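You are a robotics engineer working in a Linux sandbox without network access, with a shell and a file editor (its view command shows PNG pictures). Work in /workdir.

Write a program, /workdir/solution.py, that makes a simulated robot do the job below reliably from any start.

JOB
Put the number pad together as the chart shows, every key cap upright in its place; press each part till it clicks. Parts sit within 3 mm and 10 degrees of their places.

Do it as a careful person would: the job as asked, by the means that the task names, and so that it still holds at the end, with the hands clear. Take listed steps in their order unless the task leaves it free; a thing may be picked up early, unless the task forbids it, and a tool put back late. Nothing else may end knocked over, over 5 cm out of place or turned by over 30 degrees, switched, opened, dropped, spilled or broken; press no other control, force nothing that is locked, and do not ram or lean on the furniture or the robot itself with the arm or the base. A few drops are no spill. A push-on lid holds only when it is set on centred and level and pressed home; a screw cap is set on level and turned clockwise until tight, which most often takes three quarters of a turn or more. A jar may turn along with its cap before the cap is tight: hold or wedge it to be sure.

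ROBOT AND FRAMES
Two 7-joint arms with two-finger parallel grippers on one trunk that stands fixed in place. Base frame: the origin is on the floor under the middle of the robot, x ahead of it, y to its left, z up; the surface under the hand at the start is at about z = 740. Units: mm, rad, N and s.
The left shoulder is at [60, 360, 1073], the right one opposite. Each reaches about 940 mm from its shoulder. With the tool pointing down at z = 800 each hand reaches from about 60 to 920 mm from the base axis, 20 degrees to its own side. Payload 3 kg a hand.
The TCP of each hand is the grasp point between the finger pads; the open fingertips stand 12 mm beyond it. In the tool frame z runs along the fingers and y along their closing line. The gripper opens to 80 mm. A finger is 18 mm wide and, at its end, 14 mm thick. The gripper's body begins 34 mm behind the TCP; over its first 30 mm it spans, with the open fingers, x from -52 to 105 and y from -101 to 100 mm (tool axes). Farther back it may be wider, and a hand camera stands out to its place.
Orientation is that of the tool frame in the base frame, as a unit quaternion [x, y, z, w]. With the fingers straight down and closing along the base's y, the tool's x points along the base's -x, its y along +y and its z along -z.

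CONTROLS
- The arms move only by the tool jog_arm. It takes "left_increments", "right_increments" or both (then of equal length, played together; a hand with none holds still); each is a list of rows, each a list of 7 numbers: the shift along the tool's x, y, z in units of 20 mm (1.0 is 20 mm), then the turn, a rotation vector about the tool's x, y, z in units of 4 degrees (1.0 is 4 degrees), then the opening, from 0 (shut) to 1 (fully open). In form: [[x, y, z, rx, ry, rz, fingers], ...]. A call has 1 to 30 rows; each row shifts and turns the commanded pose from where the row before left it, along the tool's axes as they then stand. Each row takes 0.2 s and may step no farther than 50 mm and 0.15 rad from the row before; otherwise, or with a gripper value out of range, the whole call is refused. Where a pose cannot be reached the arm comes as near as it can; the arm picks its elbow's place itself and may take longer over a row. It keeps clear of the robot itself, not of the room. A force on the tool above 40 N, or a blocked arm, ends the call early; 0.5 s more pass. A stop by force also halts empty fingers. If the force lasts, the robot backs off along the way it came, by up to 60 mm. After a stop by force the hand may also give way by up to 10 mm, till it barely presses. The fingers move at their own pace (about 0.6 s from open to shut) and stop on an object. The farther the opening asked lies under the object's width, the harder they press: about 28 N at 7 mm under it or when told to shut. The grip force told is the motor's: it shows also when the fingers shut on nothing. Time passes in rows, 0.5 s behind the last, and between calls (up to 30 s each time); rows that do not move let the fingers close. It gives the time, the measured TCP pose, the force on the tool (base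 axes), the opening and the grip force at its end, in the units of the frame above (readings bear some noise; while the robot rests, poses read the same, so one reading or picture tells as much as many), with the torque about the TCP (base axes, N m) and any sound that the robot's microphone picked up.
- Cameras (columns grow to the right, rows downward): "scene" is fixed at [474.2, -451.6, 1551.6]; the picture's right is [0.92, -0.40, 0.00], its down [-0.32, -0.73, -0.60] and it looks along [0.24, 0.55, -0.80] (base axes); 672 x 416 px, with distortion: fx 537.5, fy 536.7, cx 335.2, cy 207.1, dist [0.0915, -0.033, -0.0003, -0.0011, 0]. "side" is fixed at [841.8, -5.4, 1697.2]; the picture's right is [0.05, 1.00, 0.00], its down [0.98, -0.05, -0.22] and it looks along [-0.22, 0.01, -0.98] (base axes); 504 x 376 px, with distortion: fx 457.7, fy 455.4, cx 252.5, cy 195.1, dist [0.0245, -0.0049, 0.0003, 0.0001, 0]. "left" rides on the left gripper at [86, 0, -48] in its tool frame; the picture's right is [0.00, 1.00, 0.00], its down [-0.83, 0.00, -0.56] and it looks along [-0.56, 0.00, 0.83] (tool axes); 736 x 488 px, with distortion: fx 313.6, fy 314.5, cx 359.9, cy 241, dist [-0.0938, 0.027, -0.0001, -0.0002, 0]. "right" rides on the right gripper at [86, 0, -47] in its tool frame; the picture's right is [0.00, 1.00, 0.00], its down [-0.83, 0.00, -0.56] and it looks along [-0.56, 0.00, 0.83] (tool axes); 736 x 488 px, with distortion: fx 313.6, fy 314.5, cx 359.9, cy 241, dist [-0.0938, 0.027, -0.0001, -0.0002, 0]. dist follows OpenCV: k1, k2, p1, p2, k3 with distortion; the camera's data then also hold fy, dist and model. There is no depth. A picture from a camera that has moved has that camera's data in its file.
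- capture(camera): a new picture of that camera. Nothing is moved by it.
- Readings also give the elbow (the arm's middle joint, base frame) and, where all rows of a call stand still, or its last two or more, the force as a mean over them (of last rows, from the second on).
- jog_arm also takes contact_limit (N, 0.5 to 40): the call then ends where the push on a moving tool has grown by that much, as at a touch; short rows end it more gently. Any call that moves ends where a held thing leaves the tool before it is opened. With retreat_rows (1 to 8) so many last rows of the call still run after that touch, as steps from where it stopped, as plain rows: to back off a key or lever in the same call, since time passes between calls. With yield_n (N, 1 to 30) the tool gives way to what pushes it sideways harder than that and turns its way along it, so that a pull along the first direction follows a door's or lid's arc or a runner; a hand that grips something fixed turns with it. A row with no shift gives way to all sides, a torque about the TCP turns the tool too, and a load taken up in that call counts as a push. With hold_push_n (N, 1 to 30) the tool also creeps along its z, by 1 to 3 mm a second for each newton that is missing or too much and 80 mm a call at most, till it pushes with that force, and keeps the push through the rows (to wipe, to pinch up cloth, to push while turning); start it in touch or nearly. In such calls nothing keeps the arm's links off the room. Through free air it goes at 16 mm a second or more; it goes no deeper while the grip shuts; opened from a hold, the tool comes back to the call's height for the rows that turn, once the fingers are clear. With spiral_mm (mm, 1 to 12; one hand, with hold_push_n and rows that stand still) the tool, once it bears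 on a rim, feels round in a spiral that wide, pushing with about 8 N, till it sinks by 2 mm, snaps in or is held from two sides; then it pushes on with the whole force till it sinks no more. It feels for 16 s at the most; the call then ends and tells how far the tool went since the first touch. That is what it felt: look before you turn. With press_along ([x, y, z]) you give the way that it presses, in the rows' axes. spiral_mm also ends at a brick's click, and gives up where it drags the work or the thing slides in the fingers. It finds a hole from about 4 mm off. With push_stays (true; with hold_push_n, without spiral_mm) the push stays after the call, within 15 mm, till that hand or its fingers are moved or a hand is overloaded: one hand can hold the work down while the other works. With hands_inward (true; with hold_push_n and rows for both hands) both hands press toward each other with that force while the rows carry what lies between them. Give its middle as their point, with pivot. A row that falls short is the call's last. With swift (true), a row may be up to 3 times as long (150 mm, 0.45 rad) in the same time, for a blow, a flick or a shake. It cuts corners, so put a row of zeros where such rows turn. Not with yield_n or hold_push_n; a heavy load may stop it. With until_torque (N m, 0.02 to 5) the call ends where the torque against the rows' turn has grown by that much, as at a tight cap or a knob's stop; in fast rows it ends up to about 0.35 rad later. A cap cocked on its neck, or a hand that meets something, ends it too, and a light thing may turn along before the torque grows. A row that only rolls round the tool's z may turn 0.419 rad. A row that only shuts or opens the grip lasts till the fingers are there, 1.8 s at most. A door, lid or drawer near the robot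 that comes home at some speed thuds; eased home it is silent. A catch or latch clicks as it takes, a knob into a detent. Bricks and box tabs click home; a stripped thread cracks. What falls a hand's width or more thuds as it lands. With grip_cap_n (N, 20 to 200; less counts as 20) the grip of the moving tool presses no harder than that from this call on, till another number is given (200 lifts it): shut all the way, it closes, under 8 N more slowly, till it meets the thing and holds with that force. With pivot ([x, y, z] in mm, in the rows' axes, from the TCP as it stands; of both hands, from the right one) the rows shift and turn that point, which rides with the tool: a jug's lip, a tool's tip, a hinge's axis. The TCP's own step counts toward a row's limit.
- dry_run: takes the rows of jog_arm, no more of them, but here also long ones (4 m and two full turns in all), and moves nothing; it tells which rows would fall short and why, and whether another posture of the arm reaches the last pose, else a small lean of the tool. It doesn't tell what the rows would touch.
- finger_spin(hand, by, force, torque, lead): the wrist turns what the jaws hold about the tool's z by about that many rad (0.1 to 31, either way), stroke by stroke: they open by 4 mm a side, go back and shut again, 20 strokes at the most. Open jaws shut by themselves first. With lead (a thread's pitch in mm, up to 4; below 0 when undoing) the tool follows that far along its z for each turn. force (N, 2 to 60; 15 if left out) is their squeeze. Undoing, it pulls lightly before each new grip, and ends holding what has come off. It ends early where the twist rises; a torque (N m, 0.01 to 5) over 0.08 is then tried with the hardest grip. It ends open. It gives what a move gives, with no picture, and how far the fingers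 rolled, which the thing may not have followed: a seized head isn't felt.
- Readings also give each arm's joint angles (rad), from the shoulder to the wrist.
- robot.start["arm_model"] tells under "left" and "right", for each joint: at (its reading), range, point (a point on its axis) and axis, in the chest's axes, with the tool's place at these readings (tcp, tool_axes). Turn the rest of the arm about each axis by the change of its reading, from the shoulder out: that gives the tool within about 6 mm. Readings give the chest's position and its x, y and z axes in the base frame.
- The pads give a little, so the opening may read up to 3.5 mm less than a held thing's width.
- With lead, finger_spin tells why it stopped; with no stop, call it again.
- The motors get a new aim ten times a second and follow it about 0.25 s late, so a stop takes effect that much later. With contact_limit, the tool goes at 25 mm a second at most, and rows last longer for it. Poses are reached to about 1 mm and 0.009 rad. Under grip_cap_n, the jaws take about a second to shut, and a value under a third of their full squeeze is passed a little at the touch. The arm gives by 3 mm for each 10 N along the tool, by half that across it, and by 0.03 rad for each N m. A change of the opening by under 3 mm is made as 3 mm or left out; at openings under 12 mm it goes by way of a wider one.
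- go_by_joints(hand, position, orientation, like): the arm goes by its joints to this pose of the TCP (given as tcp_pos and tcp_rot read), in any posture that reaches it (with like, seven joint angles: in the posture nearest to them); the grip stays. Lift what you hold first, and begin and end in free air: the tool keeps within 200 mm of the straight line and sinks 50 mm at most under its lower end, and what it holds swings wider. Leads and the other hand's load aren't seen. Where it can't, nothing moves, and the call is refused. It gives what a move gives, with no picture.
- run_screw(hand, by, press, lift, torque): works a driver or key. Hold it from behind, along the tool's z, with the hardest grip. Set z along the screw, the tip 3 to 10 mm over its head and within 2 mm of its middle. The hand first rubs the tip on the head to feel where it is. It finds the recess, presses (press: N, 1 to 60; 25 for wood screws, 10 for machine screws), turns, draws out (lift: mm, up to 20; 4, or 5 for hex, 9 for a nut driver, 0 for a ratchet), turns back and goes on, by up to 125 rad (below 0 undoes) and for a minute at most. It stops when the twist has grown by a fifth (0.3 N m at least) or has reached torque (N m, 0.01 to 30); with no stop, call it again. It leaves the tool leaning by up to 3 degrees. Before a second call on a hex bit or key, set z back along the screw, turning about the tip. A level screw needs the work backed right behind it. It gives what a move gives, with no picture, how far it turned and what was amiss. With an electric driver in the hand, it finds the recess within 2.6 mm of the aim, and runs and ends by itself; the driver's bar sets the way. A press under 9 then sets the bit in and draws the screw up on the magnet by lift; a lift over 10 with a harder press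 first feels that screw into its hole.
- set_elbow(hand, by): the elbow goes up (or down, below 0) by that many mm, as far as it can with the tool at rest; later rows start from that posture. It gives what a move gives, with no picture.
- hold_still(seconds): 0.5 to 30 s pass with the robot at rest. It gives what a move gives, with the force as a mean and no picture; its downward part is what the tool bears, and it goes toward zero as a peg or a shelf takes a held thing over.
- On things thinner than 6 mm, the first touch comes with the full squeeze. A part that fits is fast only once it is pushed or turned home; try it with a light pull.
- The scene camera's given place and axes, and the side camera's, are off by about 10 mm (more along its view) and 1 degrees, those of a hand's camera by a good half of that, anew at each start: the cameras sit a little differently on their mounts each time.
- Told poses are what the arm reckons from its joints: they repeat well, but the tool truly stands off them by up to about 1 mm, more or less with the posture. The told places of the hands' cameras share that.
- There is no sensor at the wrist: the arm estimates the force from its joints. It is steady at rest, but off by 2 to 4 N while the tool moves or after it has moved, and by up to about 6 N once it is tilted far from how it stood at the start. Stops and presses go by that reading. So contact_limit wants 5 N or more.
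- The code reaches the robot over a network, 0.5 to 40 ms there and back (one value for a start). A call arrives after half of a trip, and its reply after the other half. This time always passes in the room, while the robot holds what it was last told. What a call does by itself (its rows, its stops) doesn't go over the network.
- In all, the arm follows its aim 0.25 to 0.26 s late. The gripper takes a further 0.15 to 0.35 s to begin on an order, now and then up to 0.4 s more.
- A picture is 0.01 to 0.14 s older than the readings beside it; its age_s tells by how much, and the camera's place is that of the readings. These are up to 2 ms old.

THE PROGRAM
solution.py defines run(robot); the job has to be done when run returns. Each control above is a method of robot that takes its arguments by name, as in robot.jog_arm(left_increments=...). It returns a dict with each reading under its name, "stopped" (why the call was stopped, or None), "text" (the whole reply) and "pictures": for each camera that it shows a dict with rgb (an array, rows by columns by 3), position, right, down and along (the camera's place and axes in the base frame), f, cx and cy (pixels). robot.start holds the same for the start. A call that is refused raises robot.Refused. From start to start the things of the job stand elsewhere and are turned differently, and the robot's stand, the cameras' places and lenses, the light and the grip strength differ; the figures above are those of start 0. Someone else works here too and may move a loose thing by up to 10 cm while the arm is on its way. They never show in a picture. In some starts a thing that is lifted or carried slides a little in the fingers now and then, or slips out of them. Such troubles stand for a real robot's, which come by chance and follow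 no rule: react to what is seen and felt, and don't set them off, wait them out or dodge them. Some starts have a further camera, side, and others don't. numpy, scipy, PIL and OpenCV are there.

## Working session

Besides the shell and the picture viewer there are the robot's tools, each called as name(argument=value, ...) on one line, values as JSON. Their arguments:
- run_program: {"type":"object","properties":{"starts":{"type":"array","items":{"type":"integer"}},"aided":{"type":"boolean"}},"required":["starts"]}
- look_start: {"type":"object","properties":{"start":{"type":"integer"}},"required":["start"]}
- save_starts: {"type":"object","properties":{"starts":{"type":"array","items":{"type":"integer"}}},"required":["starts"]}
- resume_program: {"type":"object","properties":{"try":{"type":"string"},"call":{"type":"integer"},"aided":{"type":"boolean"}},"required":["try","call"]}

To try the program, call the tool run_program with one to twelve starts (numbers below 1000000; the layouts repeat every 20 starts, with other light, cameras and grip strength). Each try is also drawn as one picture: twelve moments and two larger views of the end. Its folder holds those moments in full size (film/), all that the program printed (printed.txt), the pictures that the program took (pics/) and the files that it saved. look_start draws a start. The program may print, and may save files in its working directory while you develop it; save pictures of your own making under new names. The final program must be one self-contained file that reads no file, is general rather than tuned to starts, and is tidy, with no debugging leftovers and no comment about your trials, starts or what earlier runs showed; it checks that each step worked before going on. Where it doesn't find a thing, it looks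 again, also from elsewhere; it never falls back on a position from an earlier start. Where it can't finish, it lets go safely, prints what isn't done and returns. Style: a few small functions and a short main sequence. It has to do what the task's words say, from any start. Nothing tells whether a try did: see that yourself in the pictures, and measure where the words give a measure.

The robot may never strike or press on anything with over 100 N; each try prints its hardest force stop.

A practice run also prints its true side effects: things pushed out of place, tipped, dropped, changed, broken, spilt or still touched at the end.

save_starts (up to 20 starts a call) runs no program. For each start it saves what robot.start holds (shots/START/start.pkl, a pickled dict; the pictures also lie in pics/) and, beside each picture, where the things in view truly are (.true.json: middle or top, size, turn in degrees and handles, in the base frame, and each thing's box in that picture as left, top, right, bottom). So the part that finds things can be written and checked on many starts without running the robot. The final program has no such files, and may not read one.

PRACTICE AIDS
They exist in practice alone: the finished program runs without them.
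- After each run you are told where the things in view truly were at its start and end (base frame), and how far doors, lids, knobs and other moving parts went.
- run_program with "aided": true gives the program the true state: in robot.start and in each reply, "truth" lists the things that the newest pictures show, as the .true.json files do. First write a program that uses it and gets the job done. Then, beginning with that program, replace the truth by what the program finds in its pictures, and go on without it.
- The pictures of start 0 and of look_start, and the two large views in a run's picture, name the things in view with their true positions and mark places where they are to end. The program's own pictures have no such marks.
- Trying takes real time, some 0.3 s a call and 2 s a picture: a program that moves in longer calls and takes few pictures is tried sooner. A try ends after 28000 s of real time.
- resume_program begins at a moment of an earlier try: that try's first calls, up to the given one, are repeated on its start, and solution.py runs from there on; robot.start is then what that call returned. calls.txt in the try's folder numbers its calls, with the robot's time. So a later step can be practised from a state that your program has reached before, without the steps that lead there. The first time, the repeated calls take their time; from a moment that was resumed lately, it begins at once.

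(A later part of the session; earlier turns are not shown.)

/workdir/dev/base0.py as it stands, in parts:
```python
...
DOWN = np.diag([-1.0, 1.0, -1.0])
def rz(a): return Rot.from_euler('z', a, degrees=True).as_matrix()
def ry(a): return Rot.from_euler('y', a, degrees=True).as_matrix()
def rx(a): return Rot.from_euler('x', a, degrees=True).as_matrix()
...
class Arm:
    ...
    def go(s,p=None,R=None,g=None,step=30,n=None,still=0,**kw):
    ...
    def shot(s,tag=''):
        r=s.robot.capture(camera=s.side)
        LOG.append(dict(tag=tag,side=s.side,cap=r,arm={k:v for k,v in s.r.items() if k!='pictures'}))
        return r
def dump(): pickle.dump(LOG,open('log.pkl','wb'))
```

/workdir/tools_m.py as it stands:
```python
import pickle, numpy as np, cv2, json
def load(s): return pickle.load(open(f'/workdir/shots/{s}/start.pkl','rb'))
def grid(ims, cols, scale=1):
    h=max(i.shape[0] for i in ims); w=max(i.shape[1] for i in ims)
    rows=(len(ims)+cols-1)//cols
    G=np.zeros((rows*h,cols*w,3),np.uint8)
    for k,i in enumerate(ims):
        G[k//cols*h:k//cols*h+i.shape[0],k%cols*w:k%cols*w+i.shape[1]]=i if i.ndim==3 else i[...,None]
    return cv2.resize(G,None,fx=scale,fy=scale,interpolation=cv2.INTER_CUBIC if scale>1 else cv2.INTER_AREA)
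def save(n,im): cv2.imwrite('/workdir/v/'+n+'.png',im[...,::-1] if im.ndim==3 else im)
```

```bash
cd /workdir; ls runs/003_start0 runs/003_start0/pics; cat runs/003_start0/printed.txt | head -40 | cut -c1-3000; cat runs/003_start0/calls.txt | cut -c1-300 | head -20
```

```text
runs/003_start0:
calls.txt
film
film.png
log.pkl
pics
printed.txt
solution.py

runs/003_start0/pics:
000_left.json
000_left.png
000_right.json
000_right.png
000_scene.json
000_scene.png
000_side.json
000_side.png
002_left.json
002_left.png
006_left.json
006_left.png
008_left.json
008_left.png
010_left.json
010_left.png
012_left.json
012_left.png
014_left.json
014_left.png
018_left.json
018_left.png
020_left.json
020_left.png
022_left.json
022_left.png
025_left.json
025_left.png
027_left.json
027_left.png
029_left.json
029_left.png
031_left.json
031_left.png
034_left.json
034_left.png
038_right.json
038_right.png
040_right.json
040_right.png
[{'name': 'penlight cell', 'centre': [849.0, 135.0, 757.0], 'size': [50.0, 14.0, 14.0], 'yaw': -90.0, 'tilt': 0, 'foot_top_z': [750.0, 764.0]}, {'name': 'cell cover', 'centre': [849.0, -135.0, 755.0], 'size': [88.0, 27.0, 11.0], 'yaw': -86.0, 'tilt': 0, 'foot_top_z': [750.0, 761.0]}, {'name': 'key cap', 'centre': [672.0, 168.0, 755.0], 'size': [18.0, 18.0, 10.0], 'yaw': -92.0, 'tilt': 0, 'foot_top_z': [750.0, 760.0]}, {'name': 'key cap', 'centre': [789.0, -157.0, 755.0], 'size': [18.0, 18.0, 10.0], 'yaw': -68.0, 'tilt': 0, 'foot_top_z': [750.0, 760.0]}, {'name': 'key cap', 'centre': [674.0, 222.0, 755.0], 'size': [18.0, 18.0, 10.0], 'yaw': -68.0, 'tilt': 0, 'foot_top_z': [750.0, 760.0]}, {'name': 'key cap', 'centre': [787.0, 226.0, 755.0], 'size': [18.0, 18.0, 10.0], 'yaw': -85.0, 'tilt': 0, 'foot_top_z': [750.0, 760.0]}, {'name': 'key cap', 'centre': [728.0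, 113.0, 755.0], 'size': [18.0, 18.0, 10.0], 'yaw': -89.0, 'tilt': 0, 'foot_top_z': [750.0, 760.0]}, {'name': 'key cap', 'centre': [734.0, -100.0, 755.0], 'size': [18.0, 18.0, 10.0], 'yaw': 6.0, 'tilt': 0, 'foot_top_z': [750.0, 760.0]}, {'name': 'key cap', 'centre': [673.0, 110.0, 755.0], 'size': [18.0, 18.0, 10.0], 'yaw': -101.0, 'tilt': 0, 'foot_top_z': [750.0, 760.0]}, {'name': 'key cap', 'centre': [729.0, 227.0, 755.0], 'size': [18.0, 18.0, 10.0], 'yaw': -82.0, 'tilt': 0, 'foot_top_z': [750.0, 760.0]}, {'name': 'key cap', 'centre': [730.0, 169.0, 755.0], 'size': [18.0, 18.0, 10.0], 'yaw': -112.0, 'tilt': 0, 'foot_top_z': [750.0, 760.0]}, {'name': 'key cap', 'centre': [729.0, -216.0, 755.0], 'size': [18.0, 18.0, 10.0], 'yaw': -10.0, 'tilt': 0, 'foot_top_z': [750.0, 760.0]}, {'name': 'key cap', 'centre': [673.0, -216.0, 755.0], 'size': [18.0, 18.0, 10.0], 'yaw': -75.0, 'tilt': 0, 'foot_top_z': [750.0, 760.0]}, {'name': 'key cap', 'centre': [790.0, -215.0, 755.0], 'size': [18.0, 18.0, 10.0], 'yaw': -108.0, 'tilt': 0, 'foot_top_z': [750.0, 760.0]}, {'name': 'key cap', 'centre': [731.0, -157.0, 755.0], 'size': [18.0, 18.0, 10.0], 'yaw': -74.0, 'tilt': 0, 'foot_top_z': [750.0, 760.0]}, {'name': 'wide key cap', 'centre': [790.0, 111.0, 755.0], 'size': [37.0, 18.0, 10.0], 'yaw': -109.0, 'tilt': 0, 'foot_top_z': [750.0, 760.0]}]
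left go [700. 170. 900.] g 80 err [ 0.2 -0.3  0.9] [ 0.    0.11 -0.11] F [-1.9, 0.5, -1.0] gap 80.0 0.1 t 2.4  {}
time_s: 2.4
left_tcp_pos: [700.2, 169.7, 900.9]
left_tcp_rot: [0.001, 1.0, 0.0, -0.001]
left_force: [-1.9, 0.5, -1.0]
left_wrist_torque: [0.03, -0.2, -0.04]
left_finger_gap: 80.0
left_finger_force: 0.1
left_joint angles: [0.19, 0.559, 0.112, 1.731, -0.079, 0.857, 0.335]
left_elbow: [291.1, 306.1, 1298.1]
right_tcp_pos: [519.3, -264.4, 1011.2]
right_tcp_rot: [0.0, 1.0, 0.0, -0.001]
right_force: [1.1, -0.1, -0.3]
right_wrist_torque: [0.16, 0.21, -0.24]
right_finger_gap: 80.0
right_finger_force: 0.0
right_joint angles: [0.105, -0.157, 0.099, 2.414, 0.019, 0.885, 0.192]
right_elbow: [91.1, -348.1, 1398.0]
left joints allow a turn about the tool's z of: [4.363, -2.269]
chest position: [-0.1, -0.0, 1073.0]
chest axes: [[1.0, 0.0, 0.0002], [0.0, 1.0, 0.0], [-0.0002, 0.0, 1.0]]
['stopped', 'text', 'time_s', 'left_tcp_pos', 'left_tcp_rot', 'left_force', 'left_wrist_torque', 'left_finger_gap', 'left_finger_force', 'left_joint angles', 'left_elbow', 'right_tcp_pos', 'right_tcp_rot', 'right_force', 'right_wrist_torque', 'right_finger_gap', 'right_finger_force', 'right_joint angles', 'right_elbow', "left joints allow a turn about the tool's z of", 'chest position', 'chest axes', 'truth', 'pictures'] []
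taken
['stopped', 'text', 'taken', 'truth', 'pictures']
right go [ 600. -300. 1000.] g 80 err [0.1 0.3 0.5] [0.   0.23 0.  ] F [1.5, -0.2, 0.1] gap 80.0 0.0 t 3.5  {}
left go [750.   0. 870.] g 80 err [-0.4  0.7  0.8] [ 0.11  0.11 -0.11] F [-0.1, 1.6, -0.3] gap 80.0 0.2 t 5.2  {}
left go [780.   0. 830.] g 80 err [0.  0.2 0. ] [ 0.    0.11 -0.11] F [-0.4, 1.3, -0.9] gap 80.0 0.0 t 6.3  {}
left go [830.   0. 810.] g 80 err [-48.   1.  19.] [ 0.    0.   -0.11] F [-0.4, 0.7, 1.3] gap 80.0 0.0 t 7.2  {}
left go [730.   0. 800.] g 80 err [-48.3   1.4  19.7] [ 0.   -0.23 -0.11] F [1.6, 1.3, -0.1] gap 80.0 0.1 t 8.8  {}
left go [680.   0. 790.] g 80 err [-48.5   0.7  19.5] [ 0.   -0.11 -0.11] F [-0.9, -0.6, -0.3] gap 80.0 0.1 t 9.8  {}
left go [680.   0. 860.] g 80 err [-48.3   1.6  18.8] [ 0.    0.11 -0.11] F [-0.2, 0.1, 0.1] gap 80.0 0.0 t 10.9  {}
left go [720.   0. 850.] g 80 err [-53.3   1.4  20.2] [-0.14 -3.4  -0.08] F [0.0, -0.3, 1.7] gap 80.0 0.0 t 12.6  {}
left go [770.   0. 830.] g 80 err [-102.4    1.1   40. ] [-0.22 -3.51  0.07] F [1.5, 0.5, 2.3] gap 80.0 0.1 t 13.5  {}
left go [700. 170. 870.] g 80 err [-105.     1.6   35.2] [-0.22 -3.51  0.07] F [0.9, -1.5, -0.8] gap 80.0 0.0 t 15.7  {}
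left go [730. 170. 850.] g 80 err [-103.7    1.7   37.2] [-0.11 -3.55  0.11] F [-1.1, 1.1, -0.5] gap 80.0 0.0 t 17.2  {}
left go [760. 140. 800.] g 80 err [-100.4    1.7   38.1] [ 0.   -3.55  0.11] F [-1.0, 1.2, 0.1] gap 80.0 0.1 t 18.4  {}
left go [830. 135. 800.] g 24.0 err [-101.     1.4   43.6] [-0.11 -3.55  0.11] F [0.2, -0.9, 0.2] gap 23.8 0.0 t 19.5  {}
left go [800. 135. 900.] g 0.0 err [-107.4    1.    40.1] [-0.11 -3.55  0.11] F [-1.3, -0.7, -0.6] gap 0.0 22.0 t 20.9  {}
left go [800.   0. 950.] g 80 err [-110.3    1.6   40.6] [-0.13 -3.43  0.09] F [-2.1, 0.2, 0.2] gap 79.9 0.1 t 22.4  {}
1 2.4 s jog_arm
2 2.4 s capture
3 3.5 s jog_arm
4 5.2 s jog_arm
5 5.2 s capture
6 6.3 s jog_arm
7 6.4 s capture
8 7.2 s jog_arm
9 7.2 s capture
10 8.8 s jog_arm
11 8.8 s capture
12 9.8 s jog_arm
13 9.8 s capture
14 10.9 s jog_arm
15 12.6 s jog_arm
16 12.7 s capture
17 13.5 s jog_arm
18 13.5 s capture
19 15.7 s jog_arm
20 15.7 s capture
```

View /workdir/runs/003_start0/film.png

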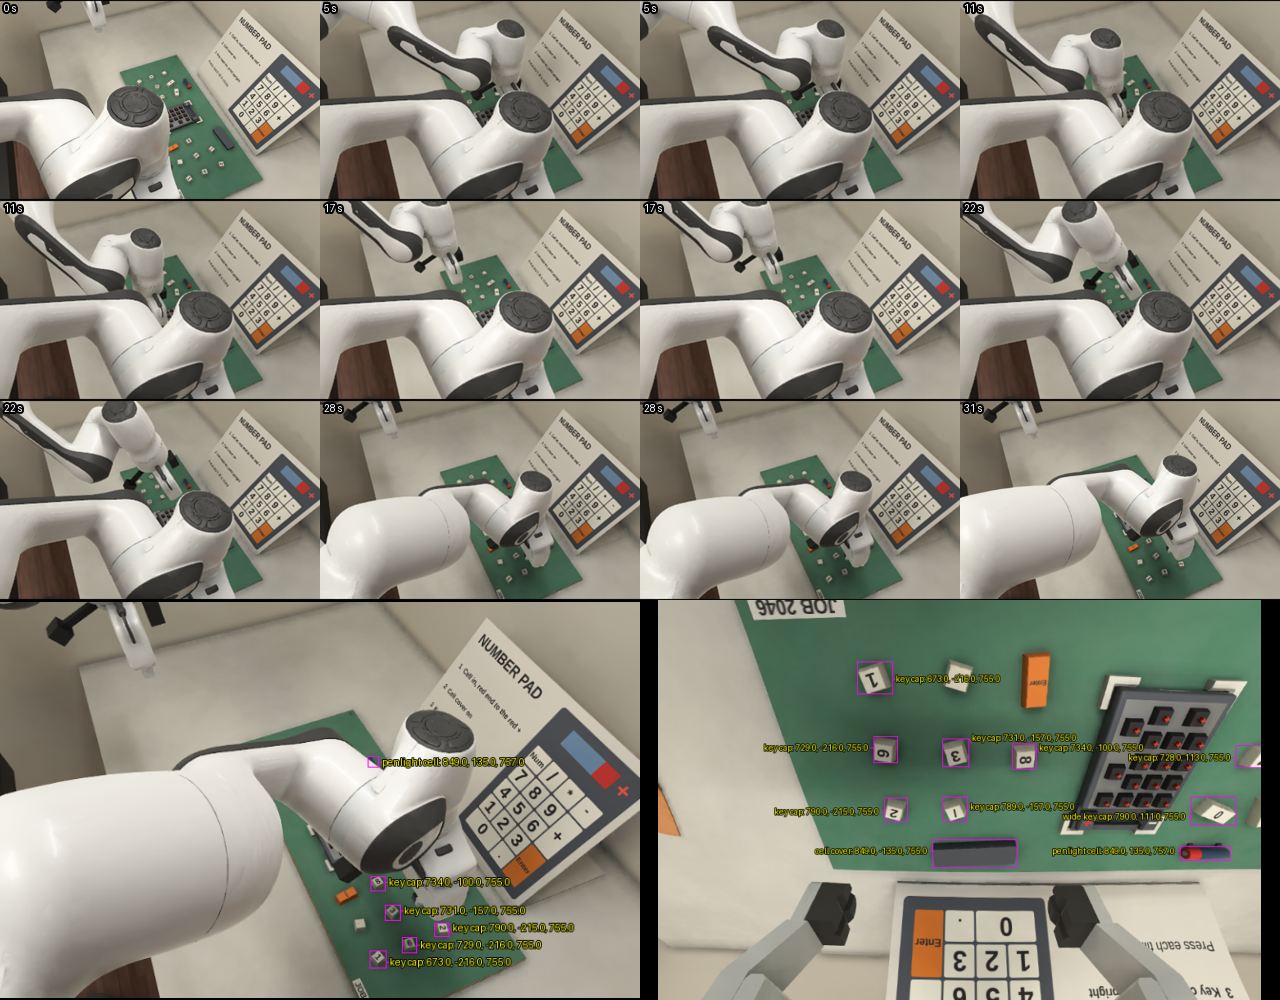

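```bash
cd /workdir; python3 -c "
from tools_m import *
L=pickle.load(open('runs/003_start0/log.pkl','rb'))
for i,e in enumerate(L): print(i,e['tag'],e['arm'][e['side']+'_tcp_pos'],e['arm'][e['side']+'_joint angles'], e['cap']['pictures'][e['side']]['position'])
ims=[e['cap']['pictures'][e['side']]['rgb'] for e in L]
save('a',grid([ims[2]],1,2.5))
save('b',grid([ims[i] for i in (4,5,7,10,11,12,13,15)],2,1.0))
"
```

```text
0 a [700.2, 169.7, 900.9] [0.19, 0.559, 0.112, 1.731, -0.079, 0.857, 0.335] [614.4 169.  948.1]
1 pad [749.6, 0.7, 870.8] [0.412, 0.998, 0.117, 1.038, -0.112, 1.112, 0.524] [ 6.639e+02 -2.000e-01  9.181e+02]
2 pad [780.0, 0.2, 830.0] [0.426, 1.299, 0.106, 0.592, -0.106, 1.255, 0.487] [ 6.944e+02 -4.000e-01  8.772e+02]
3 pad [782.0, 1.0, 829.0] [0.433, 1.374, 0.105, 0.456, -0.106, 1.314, 0.48] [6.960e+02 4.000e-01 8.762e+02]
4 pad [681.7, 1.4, 819.7] [0.487, 0.836, 0.045, 1.475, -0.047, 0.831, 0.548] [5.959e+02 8.000e-01 8.663e+02]
5 pad [631.5, 0.7, 809.5] [0.517, 0.733, 0.049, 1.695, -0.052, 0.712, 0.59] [5.456e+02 1.000e-01 8.565e+02]
6 padtop [666.7, 1.4, 870.2] [0.415, 1.269, 0.143, 0.52, 0.112, 1.829, 0.494] [6.171e+02 6.000e-01 9.544e+02]
7 padtop [667.6, 1.1, 870.0] [0.417, 1.288, 0.145, 0.485, 0.112, 1.843, 0.496] [6.178e+02 3.000e-01 9.541e+02]
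8 capstop [595.0, 171.6, 905.2] [0.154, 0.56, 0.157, 1.679, 0.077, 1.417, 0.278] [545.2 171.4 989.3]
9 caps [626.3, 171.7, 887.2] [0.227, 0.377, 0.098, 2.091, -0.094, 0.618, 0.393] [537.6 170.7 928.9]
10 caps [659.6, 141.7, 838.1] [0.269, 0.571, 0.086, 1.92, -0.119, 0.599, 0.438] [571.  140.8 880.1]
11 cell [729.0, 136.4, 843.6] [0.255, 0.735, 0.084, 1.607, -0.106, 0.747, 0.393] [640.4 135.8 885.3]
12 shut [692.6, 136.0, 940.1] [0.255, 0.482, 0.101, 1.761, -0.087, 0.846, 0.4] [604.4 135.3 981.9]
13 chart [689.7, 1.6, 990.6] [0.531, 0.464, 0.01, 1.742, -0.37, 0.611, 0.812] [5.923e+02 4.000e-01 1.000e+03]
14 caps [730.6, -158.9, 850.8] [0.222, 0.731, 0.082, 1.574, -0.075, 0.841, 0.335] [ 644.8 -159.7  897.6]
15 cover [830.0, -133.9, 811.5] [0.26, 1.302, 0.07, 0.632, -0.072, 1.21, 0.304] [ 744.  -134.7  858.4]
```

View /workdir/v/a.png

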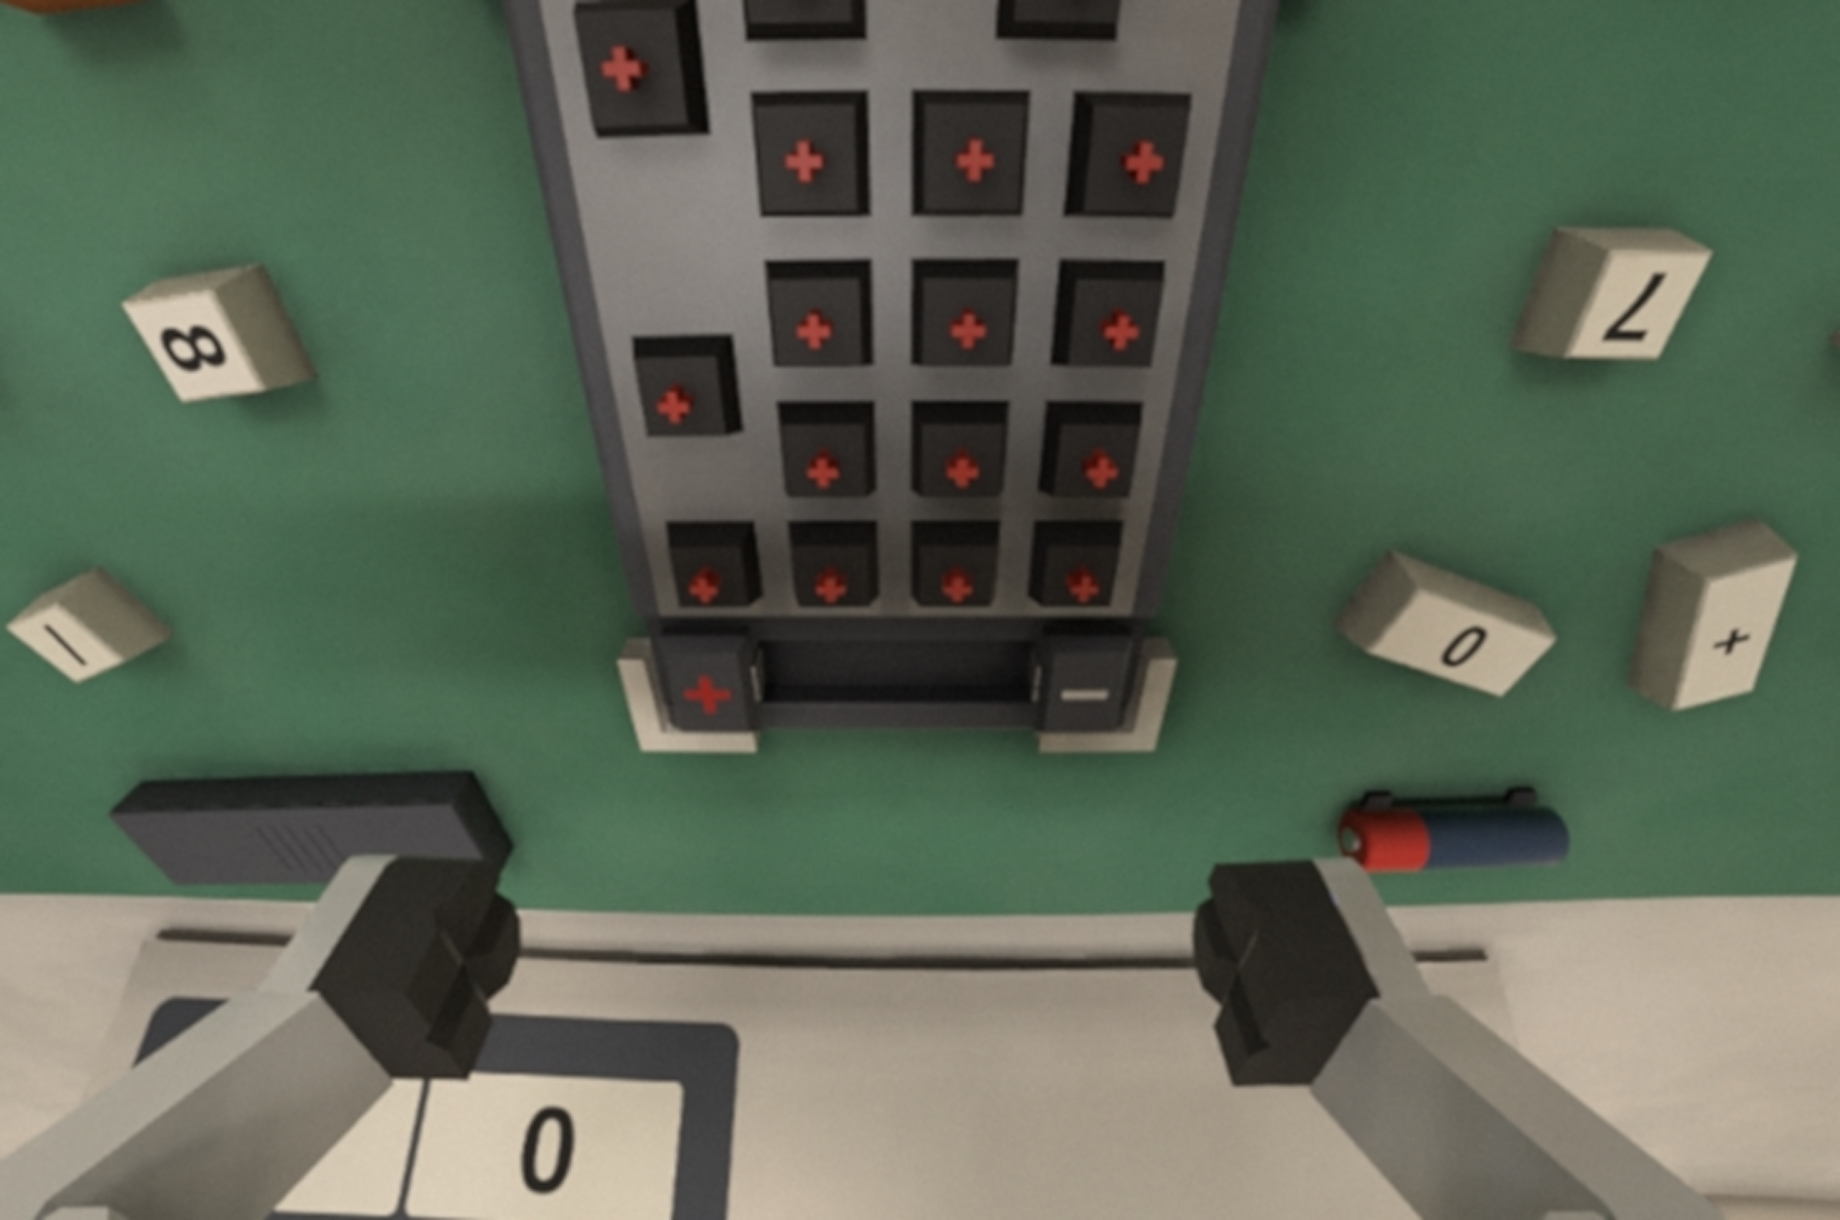

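View /workdir/v/b.png

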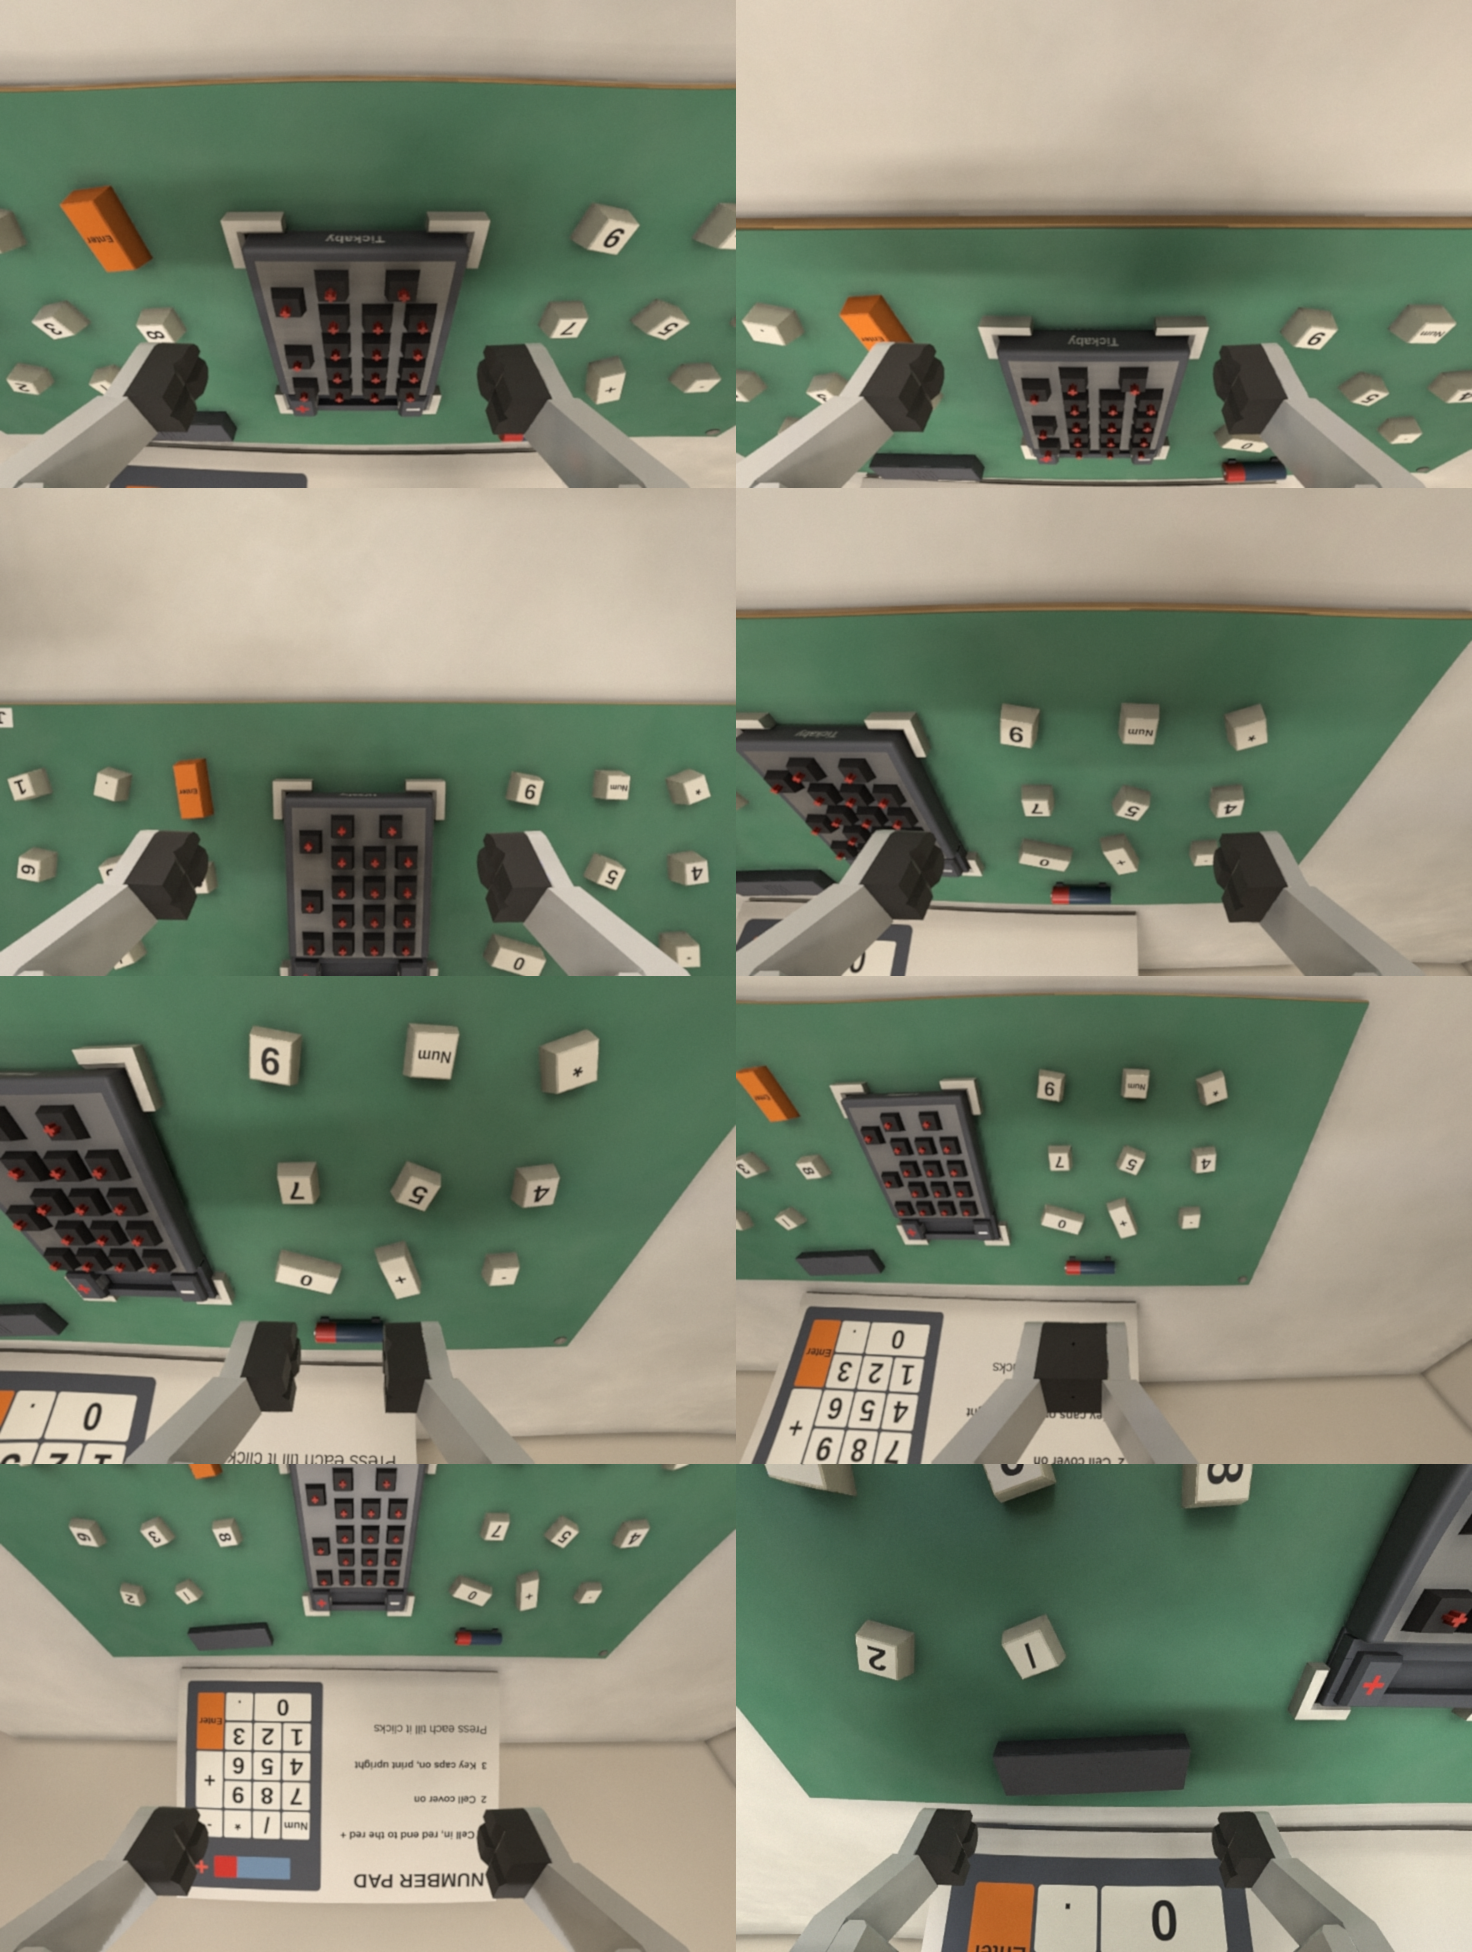

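```bash
cd /workdir; cat >> dev/base0.py <<'E'
def reach(side,p,R):
    sh=np.array([60,360 if side=='left' else -360,1073.])
    z=R[:,2]; v=np.array(p)-207*z-sh; a=v@z; b=np.linalg.norm(v-a*z)
    return np.hypot(a,b-88)
E
cat dev/base0.py > solution.py; cat >> solution.py <<'E'
def look(A,target,yaw,tilt,dist,tag,side_tilt=0):
    R=rz(yaw)@rx(side_tilt)@ry(tilt)@DOWN
    along=R@np.array([-0.56,0,0.83])
    ray=R@np.array([-0.45,0,0.89])
    p=np.array(target)-dist*ray-R@np.array([86,0,-48.])
    if p[2]<815 or reach(A.side,p,R)>712:
        print('skip',tag,yaw,tilt,p,reach(A.side,p,R)); return
    A.go(p,R,still=1); A.shot(tag)
def run(robot):
    L=Arm(robot,'left'); R=Arm(robot,'right')
    R.go([520,-330,1000],DOWN)
    T=[740,0,775]
    for A,s in ((L,-1),(R,1)):
        A.go([680,-s*50,900],DOWN)
        for yaw,tilt,d in [(0,0,150),(0,0,200),(0,15,170),(0,-15,170),(s*45,0,160),(s*90,0,160),(s*90,-20,170),(s*90,-40,190),(s*45,-20,170),(0,0,160),(-s*30,0,160),(-s*30,-15,170),(0,-35,200),(0,0,170)]:
            look(A,T,yaw,tilt,d,'pad')
        A.go([700,-s*50,850],DOWN)
        for i in range(3): A.go(still=1)
        for i in range(6): A.go(A.p+[0.3,0,0],still=1)
        for i in range(6): A.go(A.p+[0,0.3,0],still=1)
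        for i in range(6): A.go(A.p+[0,0,-0.3],still=1)
        A.go([690,-s*165,830],DOWN); A.shot('caps')
        A.go([750,-s*165,820],DOWN); A.shot('caps')
        A.go([810,-s*165,820],DOWN); A.shot('caps')
        A.go([850,-s*135,810],ry(-12)@DOWN); A.shot('far')
        A.go([520,-s*330,1000],DOWN)
    dump()
E
```

```text
(no output)
```

run_program(starts=[0])

```text
start 0: the program ran to its end; ended at 110 s after 117 calls; force stops 0; side effects: none; picture: runs/004_start0/film.png
truly, at the start (base frame, mm): penlight cell middle [849.0, 135.0, 757.0], turned -90.0 degrees; cell cover middle [849.0, -135.0, 755.0], turned -86.0 degrees; key cap middle [672.0, 168.0, 755.0], turned -92.0 degrees; key cap middle [789.0, -157.0, 755.0], turned -68.0 degrees; key cap middle [674.0, 222.0, 755.0], turned -68.0 degrees; key cap middle [787.0, 226.0, 755.0], turned -85.0 degrees; key cap middle [728.0, 113.0, 755.0], turned -89.0 degrees; key cap middle [734.0, -100.0, 755.0], turned 6.0 degrees; key cap middle [673.0, 110.0, 755.0], turned -101.0 degrees; key cap middle [729.0, 227.0, 755.0], turned -82.0 degrees; key cap middle [730.0, 169.0, 755.0], turned -112.0 degrees; key cap middle [729.0, -216.0, 755.0], turned -10.0 degrees; key cap middle [673.0, -216.0, 755.0], turned -75.0 degrees; key cap middle [790.0, -215.0, 755.0], turned -108.0 degrees; key cap middle [731.0, -157.0, 755.0], turned -74.0 degrees; wide key cap middle [790.0, 111.0, 755.0], turned -109.0 degrees
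truly, at the end (base frame, mm): penlight cell middle [849.0, 135.0, 757.0], turned -90.0 degrees; cell cover middle [849.0, -135.0, 755.0], turned -86.0 degrees; key cap middle [672.0, 168.0, 755.0], turned -92.0 degrees; key cap middle [789.0, -157.0, 755.0], turned -68.0 degrees; key cap middle [674.0, 222.0, 755.0], turned -68.0 degrees; key cap middle [787.0, 226.0, 755.0], turned -85.0 degrees; key cap middle [728.0, 113.0, 755.0], turned -89.0 degrees; key cap middle [734.0, -100.0, 755.0], turned 6.0 degrees; key cap middle [673.0, 110.0, 755.0], turned -101.0 degrees; key cap middle [729.0, 227.0, 755.0], turned -82.0 degrees; key cap middle [730.0, 169.0, 755.0], turned -112.0 degrees; key cap middle [729.0, -216.0, 755.0], turned -10.0 degrees; key cap middle [673.0, -216.0, 755.0], turned -75.0 degrees; key cap middle [790.0, -215.0, 755.0], turned -108.0 degrees; key cap middle [731.0, -157.0, 755.0], turned -74.0 degrees; wide key cap middle [790.0, 111.0, 755.0], turned -109.0 degrees
  {}
right go [700.9 -50.  850. ] g 80 err [-0.2  0.2  0.9] [ 0.   -0.11 -0.23] F [2.1, -0.3, 1.7] gap 80.0 0.0 t 87.8  {}
right go [701.2 -50.  850. ] g 80 err [-0.6  0.2  0.9] [ 0.   -0.11 -0.23] F [2.2, -0.3, 1.5] gap 80.0 0.0 t 88.7  {}
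right go [701.5 -50.  850. ] g 80 err [-0.9  0.2  0.9] [ 0.   -0.11 -0.23] F [2.2, -0.4, 1.6] gap 80.0 0.1 t 89.7  {}
right go [701.8 -50.  850. ] g 80 err [-1.2  0.2  0.9] [ 0.   -0.11 -0.23] F [2.2, -0.3, 1.6] gap 80.0 0.0 t 90.6  {}
right go [701.8 -49.7 850. ] g 80 err [-1.2 -0.1  0.9] [ 0.   -0.11 -0.23] F [2.2, -0.4, 1.6] gap 80.0 0.1 t 91.5  {}
right go [701.8 -49.4 850. ] g 80 err [-0.7  0.4  0.7] [ 0.   -0.11 -0.23] F [1.2, -0.7, 0.2] gap 80.0 0.1 t 92.4  {}
right go [701.8 -49.1 850. ] g 80 err [-0.7  0.   0.8] [ 0.   -0.11 -0.23] F [1.2, -0.7, 0.1] gap 80.0 0.0 t 93.3  {}
right go [701.8 -48.8 850. ] g 80 err [-0.7 -0.3  0.7] [ 0.   -0.11 -0.23] F [1.2, -0.7, 0.2] gap 80.0 0.0 t 94.2  {}
right go [701.8 -48.5 850. ] g 80 err [-0.4  0.4  0.8] [ 0.   -0.11 -0.23] F [-1.5, -0.8, 0.8] gap 80.0 0.0 t 95.2  {}
right go [701.8 -48.2 850. ] g 80 err [-0.4  0.1  0.9] [ 0.   -0.11 -0.23] F [-1.6, -0.7, 0.9] gap 80.0 0.1 t 96.1  {}
right go [701.8 -48.2 849.7] g 80 err [-0.4  0.1  1.2] [ 0.   -0.11 -0.23] F [-1.6, -0.7, 0.9] gap 80.0 0.1 t 97.0  {}
right go [701.8 -48.2 849.4] g 80 err [-0.3  0.2  0.6] [ 0.   -0.11 -0.23] F [-1.3, -1.7, 0.0] gap 80.0 0.0 t 97.9  {}
right go [701.8 -48.2 849.1] g 80 err [-0.4  0.3  1. ] [ 0.   -0.11 -0.23] F [-1.3, -1.7, 0.1] gap 80.0 0.0 t 98.8  {}
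right go [701.8 -48.2 848.8] g 80 err [-0.4  0.3  1.3] [ 0.   -0.11 -0.23] F [-1.4, -1.7, 0.1] gap 80.0 0.1 t 99.8  {}
right go [701.8 -48.2 848.5] g 80 err [-0.4  0.2  1.6] [ 0.   -0.11 -0.23] F [-1.3, -1.6, 0.0] gap 80.0 0.1 t 100.7  {}
right go [701.8 -48.2 848.2] g 80 err [-0.3  0.2  0.6] [ 0.   -0.11 -0.23] F [-1.2, -0.7, -0.4] gap 80.0 0.0 t 101.6  {}
right go [ 690. -165.  830.] g 80 err [-1.   0.4  0.6] [ 0.23 -0.11 -0.23] F [1.8, 0.6, -0.2] gap 80.0 0.1 t 102.9  {}
right go [ 750. -165.  820.] g 80 err [-0.4  0.4  1.2] [ 0.    0.   -0.23] F [1.2, -2.5, 2.4] gap 80.0 0.0 t 104.1  {}
right go [ 810. -165.  820.] g 80 err [ 0.3 -0.2  0.6] [ 0.    0.11 -0.23] F [-1.3, -2.2, 0.7] gap 80.0 0.1 t 105.0  {}
right go [ 850. -135.  810.] g 80 err [-0.9 -0.3  0.8] [ 0.04  0.29 -0.34] F [0.6, 0.4, 0.5] gap 80.0 0.0 t 106.0  {}
right go [ 520. -330. 1000.] g 80 err [-1.3  0.   0. ] [ 0.23 -0.23  0.  ] F [1.7, -0.7, -1.1] gap 80.0 0.0 t 109.5  {}
```

```bash
cd /workdir; cut -c1-150 runs/004_start0/printed.txt | head -62; python3 -c "
from tools_m import *
L=pickle.load(open('runs/004_start0/log.pkl','rb'))
print(len(L))
ims=[e['cap']['pictures'][e['side']]['rgb'] for e in L]
save('b',grid(ims[:15],3,0.85))
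"
```

```text
right go [ 520. -330. 1000.] g 80 err [-0.2 -0.3 -0.2] [0.11 0.   0.  ] F [1.3, -0.3, 1.4] gap 80.0 0.0 t 1.1  {}
left go [680.  50. 900.] g 80 err [ 0.  -0.2  0.7] [ 0.11  0.   -0.11] F [-0.4, -1.0, 0.2] gap 80.0 0.1 t 3.7  {}
left go [758.5   0.  860.5] g 80 err [-0.2  0.3 -0.2] [ 0.    0.11 -0.11] F [0.4, 1.4, -2.0] gap 80.0 0.0 t 5.2  {}
left go [736.   0. 905.] g 80 err [ 0.2  0.  -0.1] [ 0.    0.   -0.11] F [-0.8, 0.0, -1.4] gap 80.0 0.0 t 6.3  {}
skip pad 0 15 [775.91230271   0.         872.32135693] 764.24760750361
left go [722.4   0.  877.2] g 80 err [ 0.26 -0.3   0.16] [-0.24  0.07  0.08] F [-1.6, 0.5, -1.5] gap 80.0 0.1 t 7.7  {}
left go [749.9  -9.9 869.4] g 80 err [0.4 0.3 0.4] [ 0.04  0.11 -0.18] F [-2.2, -0.1, 0.5] gap 80.0 0.0 t 9.8  {}
left go [740.  -14.  869.4] g 80 err [ 0.4  0.3 -0.3] [-0.08 -0.08 -0.16] F [-0.4, 0.3, -0.3] gap 80.0 0.0 t 12.0  {}
left go [740.   26.4 875.3] g 80 err [ 0.8  -0.4   0.08] [-0.12 -0.14 -0.31] F [0.0, 0.5, 1.1] gap 80.0 0.1 t 13.5  {}
left go [740.   77.5 868.1] g 80 err [ 0.5  -0.16  0.41] [-0.02  0.18  0.02] F [0.1, 1.2, 1.0] gap 80.0 0.1 t 14.9  {}
left go [721.3  18.7 875.3] g 80 err [ 0.67 -0.47  0.68] [-0.02 -0.2  -0.03] F [-1.0, 0.0, 0.0] gap 80.0 0.1 t 17.2  {}
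left go [754.    0.  869.4] g 80 err [ 0.  -0.1 -0.3] [-0.11  0.11  0.11] F [1.3, -0.1, 0.4] gap 80.0 0.1 t 19.6  {}
left go [752.1   7.  869.4] g 80 err [ 0.08 -0.6   0.2 ] [-0.22 -0.06 -0.09] F [0.8, 0.0, -0.9] gap 80.0 0.1 t 21.3  {}
left go [724.8  -8.8 877.2] g 80 err [ 0.31 -0.02  0.96] [-0.2  -0.04  0.01] F [-1.4, -1.1, 0.6] gap 80.0 0.0 t 22.7  {}
left go [662.2   0.  879.2] g 80 err [ 0.04 -0.7   0.  ] [ 0.18 -0.02  0.18] F [-2.0, -0.5, 0.7] gap 80.0 0.0 t 24.6  {}
left go [749.5   0.  878.3] g 80 err [ 0.4 -0.1 -0.1] [-0.23  0.11 -0.11] F [-0.6, 0.0, -0.5] gap 80.0 0.0 t 26.6  {}
left go [700.  50. 850.] g 80 err [-0.6  0.   0.6] [-0.23 -0.11 -0.11] F [0.0, -0.5, -0.6] gap 80.0 0.1 t 27.7  {}
left go [700.  50. 850.] g 80 err [-0.4 -0.1  0.6] [-0.23  0.   -0.11] F [-0.2, -1.3, -0.9] gap 80.0 0.0 t 28.6  {}
left go [700.  50. 850.] g 80 err [-0.3 -0.1  0.6] [-0.23  0.   -0.11] F [-0.2, -1.3, -0.9] gap 80.0 0.1 t 29.6  {}
left go [700.  50. 850.] g 80 err [-0.3 -0.1  0.7] [-0.23  0.   -0.11] F [-0.1, -1.4, -0.9] gap 80.0 0.1 t 30.5  {}
left go [700.3  50.  850. ] g 80 err [ 0.6 -0.6  0.8] [-0.23  0.   -0.11] F [-0.4, 0.6, -1.0] gap 80.0 0.0 t 31.4  {}
left go [700.6  50.  850. ] g 80 err [ 0.3 -0.6  0.7] [-0.23  0.   -0.11] F [-0.5, 0.6, -1.1] gap 80.0 0.0 t 32.3  {}
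left go [700.9  50.  850. ] g 80 err [ 0.  -0.6  0.7] [-0.23  0.   -0.11] F [-0.5, 0.7, -1.0] gap 80.0 0.0 t 33.2  {}
left go [701.2  50.  850. ] g 80 err [-0.3 -0.6  0.7] [-0.23  0.   -0.11] F [-0.4, 0.6, -1.0] gap 80.0 0.1 t 34.1  {}
left go [701.5  50.  850. ] g 80 err [0.3 0.2 0.8] [-0.23  0.   -0.11] F [-0.5, 0.4, 0.0] gap 80.0 0.0 t 35.1  {}
left go [701.8  50.  850. ] g 80 err [0.  0.2 0.8] [-0.23  0.   -0.11] F [-0.5, 0.4, 0.0] gap 80.0 0.0 t 36.0  {}
left go [701.8  50.3 850. ] g 80 err [ 0.  -0.1  0.9] [-0.23  0.   -0.11] F [-0.6, 0.4, 0.0] gap 80.0 0.1 t 36.9  {}
left go [701.8  50.6 850. ] g 80 err [ 0.  -0.4  0.8] [-0.23  0.   -0.11] F [-0.6, 0.3, -0.1] gap 80.0 0.0 t 37.8  {}
left go [701.8  50.9 850. ] g 80 err [0.6 0.2 0.6] [-0.23  0.   -0.11] F [-0.3, 0.0, 0.1] gap 80.0 0.1 t 38.7  {}
left go [701.8  51.2 850. ] g 80 err [ 0.6 -0.2  0.7] [-0.23  0.   -0.11] F [-0.4, 0.0, 0.0] gap 80.0 0.0 t 39.7  {}
left go [701.8  51.5 850. ] g 80 err [ 0.6 -0.5  0.7] [-0.23  0.   -0.11] F [-0.4, 0.0, 0.0] gap 80.0 0.1 t 40.6  {}
left go [701.8  51.8 850. ] g 80 err [ 0.1 -0.2  0.8] [-0.23  0.   -0.11] F [-0.5, -0.1, -0.1] gap 80.0 0.0 t 41.5  {}
left go [701.8  51.8 849.7] g 80 err [ 0.1 -0.3  0.9] [-0.23  0.   -0.11] F [-0.5, -0.2, -0.2] gap 80.0 0.0 t 42.4  {}
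left go [701.8  51.8 849.4] g 80 err [-0.1 -0.2  0.2] [-0.23  0.   -0.11] F [-0.4, 0.1, 0.2] gap 80.0 0.1 t 43.3  {}
left go [701.8  51.8 849.1] g 80 err [-0.1 -0.2  0.5] [-0.23  0.   -0.11] F [-0.2, 0.1, 0.2] gap 80.0 0.1 t 44.3  {}
left go [701.8  51.8 848.8] g 80 err [-0.1 -0.2  0.8] [-0.23  0.   -0.11] F [-0.3, 0.1, 0.1] gap 80.0 0.0 t 45.2  {}
left go [701.8  51.8 848.5] g 80 err [ 0.1 -0.2  0.1] [-0.23  0.   -0.11] F [0.5, -0.9, 0.3] gap 80.0 0.1 t 46.1  {}
left go [701.8  51.8 848.2] g 80 err [ 0.1 -0.3  0.4] [-0.23  0.   -0.11] F [0.6, -1.1, 0.3] gap 80.0 0.1 t 47.0  {}
left go [690. 165. 830.] g 80 err [-0.3 -0.8  0.5] [-0.23 -0.11  0.23] F [0.6, -1.4, 0.2] gap 80.0 0.1 t 48.3  {}
left go [750. 165. 820.] g 80 err [-0.6  0.5  0.6] [-0.11  0.11  0.23] F [-1.5, -0.2, 0.9] gap 80.0 0.0 t 49.5  {}
left go [810. 165. 820.] g 80 err [-0.1  0.   1.4] [-0.11  0.11  0.23] F [-0.2, -1.4, -0.6] gap 80.0 0.1 t 50.4  {}
left go [850. 135. 810.] g 80 err [ 0.  -0.2 -0.1] [ 0.24 -0.05 -0.09] F [-2.0, 0.2, -0.1] gap 80.0 0.1 t 51.5  {}
left go [ 520.  330. 1000.] g 80 err [-0.4 -0.6  0.5] [-0.11 -0.11  0.11] F [-1.2, 0.7, 0.6] gap 80.0 0.1 t 55.2  {}
right go [680. -50. 900.] g 80 err [-0.1 -0.7  0.5] [-0.11  0.11 -0.11] F [-0.2, -1.3, -0.2] gap 80.0 0.0 t 58.2  {}
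right go [758.5   0.  860.5] g 80 err [-1.2  0.4 -0.2] [-0.11  0.11  0.  ] F [0.7, -2.2, 0.7] gap 80.0 0.0 t 59.7  {}
right go [736.   0. 905.] g 80 err [-0.7 -0.1  0.4] [0. 0. 0.] F [1.5, -1.4, -0.7] gap 80.0 0.1 t 60.8  {}
skip pad 0 15 [775.91230271   0.         872.32135693] 764.24760750361
right go [722.4   0.  877.2] g 80 err [-0.44  0.1   0.16] [ 0.13 -0.17 -0.1 ] F [1.8, -1.4, 0.5] gap 80.0 0.1 t 62.2  {}
right go [749.9   9.9 869.4] g 80 err [-0.6 -0.2 -0.3] [0.   0.   0.13] F [2.1, -1.6, -1.3] gap 80.0 0.1 t 64.3  {}
right go [740.   14.  869.4] g 80 err [-0.7 -0.5  0.7] [-0.   -0.16  0.  ] F [0.7, -1.6, -0.1] gap 80.0 0.1 t 66.5  {}
right go [740.  -26.4 875.3] g 80 err [-0.8  -0.2   0.88] [-0.05 -0.09  0.07] F [2.1, -1.7, 1.4] gap 80.0 0.1 t 68.0  {}
right go [740.  -77.5 868.1] g 80 err [-0.7   0.06  0.61] [-0.23 -0.13  0.12] F [1.3, -1.9, 0.8] gap 80.0 0.1 t 69.4  {}
right go [721.3 -18.7 875.3] g 80 err [-0.63  0.47  0.68] [ 0.02 -0.18 -0.01] F [0.9, -1.8, 0.3] gap 80.0 0.1 t 71.8  {}
right go [754.    0.  869.4] g 80 err [-0.6  0.   0.3] [ 0.11  0.   -0.23] F [1.8, -1.6, -0.2] gap 80.0 0.1 t 74.2  {}
right go [752.1  -7.  869.4] g 80 err [-0.22  0.3   1.3 ] [ 0.19 -0.17 -0.16] F [1.8, -1.2, -0.1] gap 80.0 0.1 t 75.9  {}
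right go [724.8   8.8 877.2] g 80 err [-0.29 -0.28  0.86] [ 0.2  -0.04 -0.01] F [2.1, -2.3, 1.1] gap 80.0 0.0 t 77.2  {}
right go [662.2   0.  879.2] g 80 err [-0.86  0.4   0.9 ] [ 0.11 -0.28  0.03] F [-0.5, 0.8, -2.0] gap 80.0 0.2 t 79.2  {}
right go [749.5   0.  878.3] g 80 err [-0.5 -0.4  1.1] [ 0.    0.   -0.23] F [-0.3, -1.1, 0.1] gap 80.0 0.1 t 81.2  {}
right go [700. -50. 850.] g 80 err [-0.4  0.3  0.5] [ 0.11 -0.23 -0.23] F [2.2, -0.6, 0.7] gap 80.0 0.0 t 82.3  {}
right go [700. -50. 850.] g 80 err [-0.2  0.5  0.7] [ 0.   -0.11 -0.23] F [1.7, -1.3, 0.0] gap 80.0 0.1 t 83.2  {}
right go [700. -50. 850.] g 80 err [-0.2  0.5  0.7] [ 0.   -0.11 -0.23] F [1.8, -1.2, 0.0] gap 80.0 0.0 t 84.1  {}
right go [700. -50. 850.] g 80 err [-0.2  0.5  0.7] [ 0.   -0.11 -0.23] F [1.8, -1.3, 0.0] gap 80.0 0.0 t 85.1  {}
34
```

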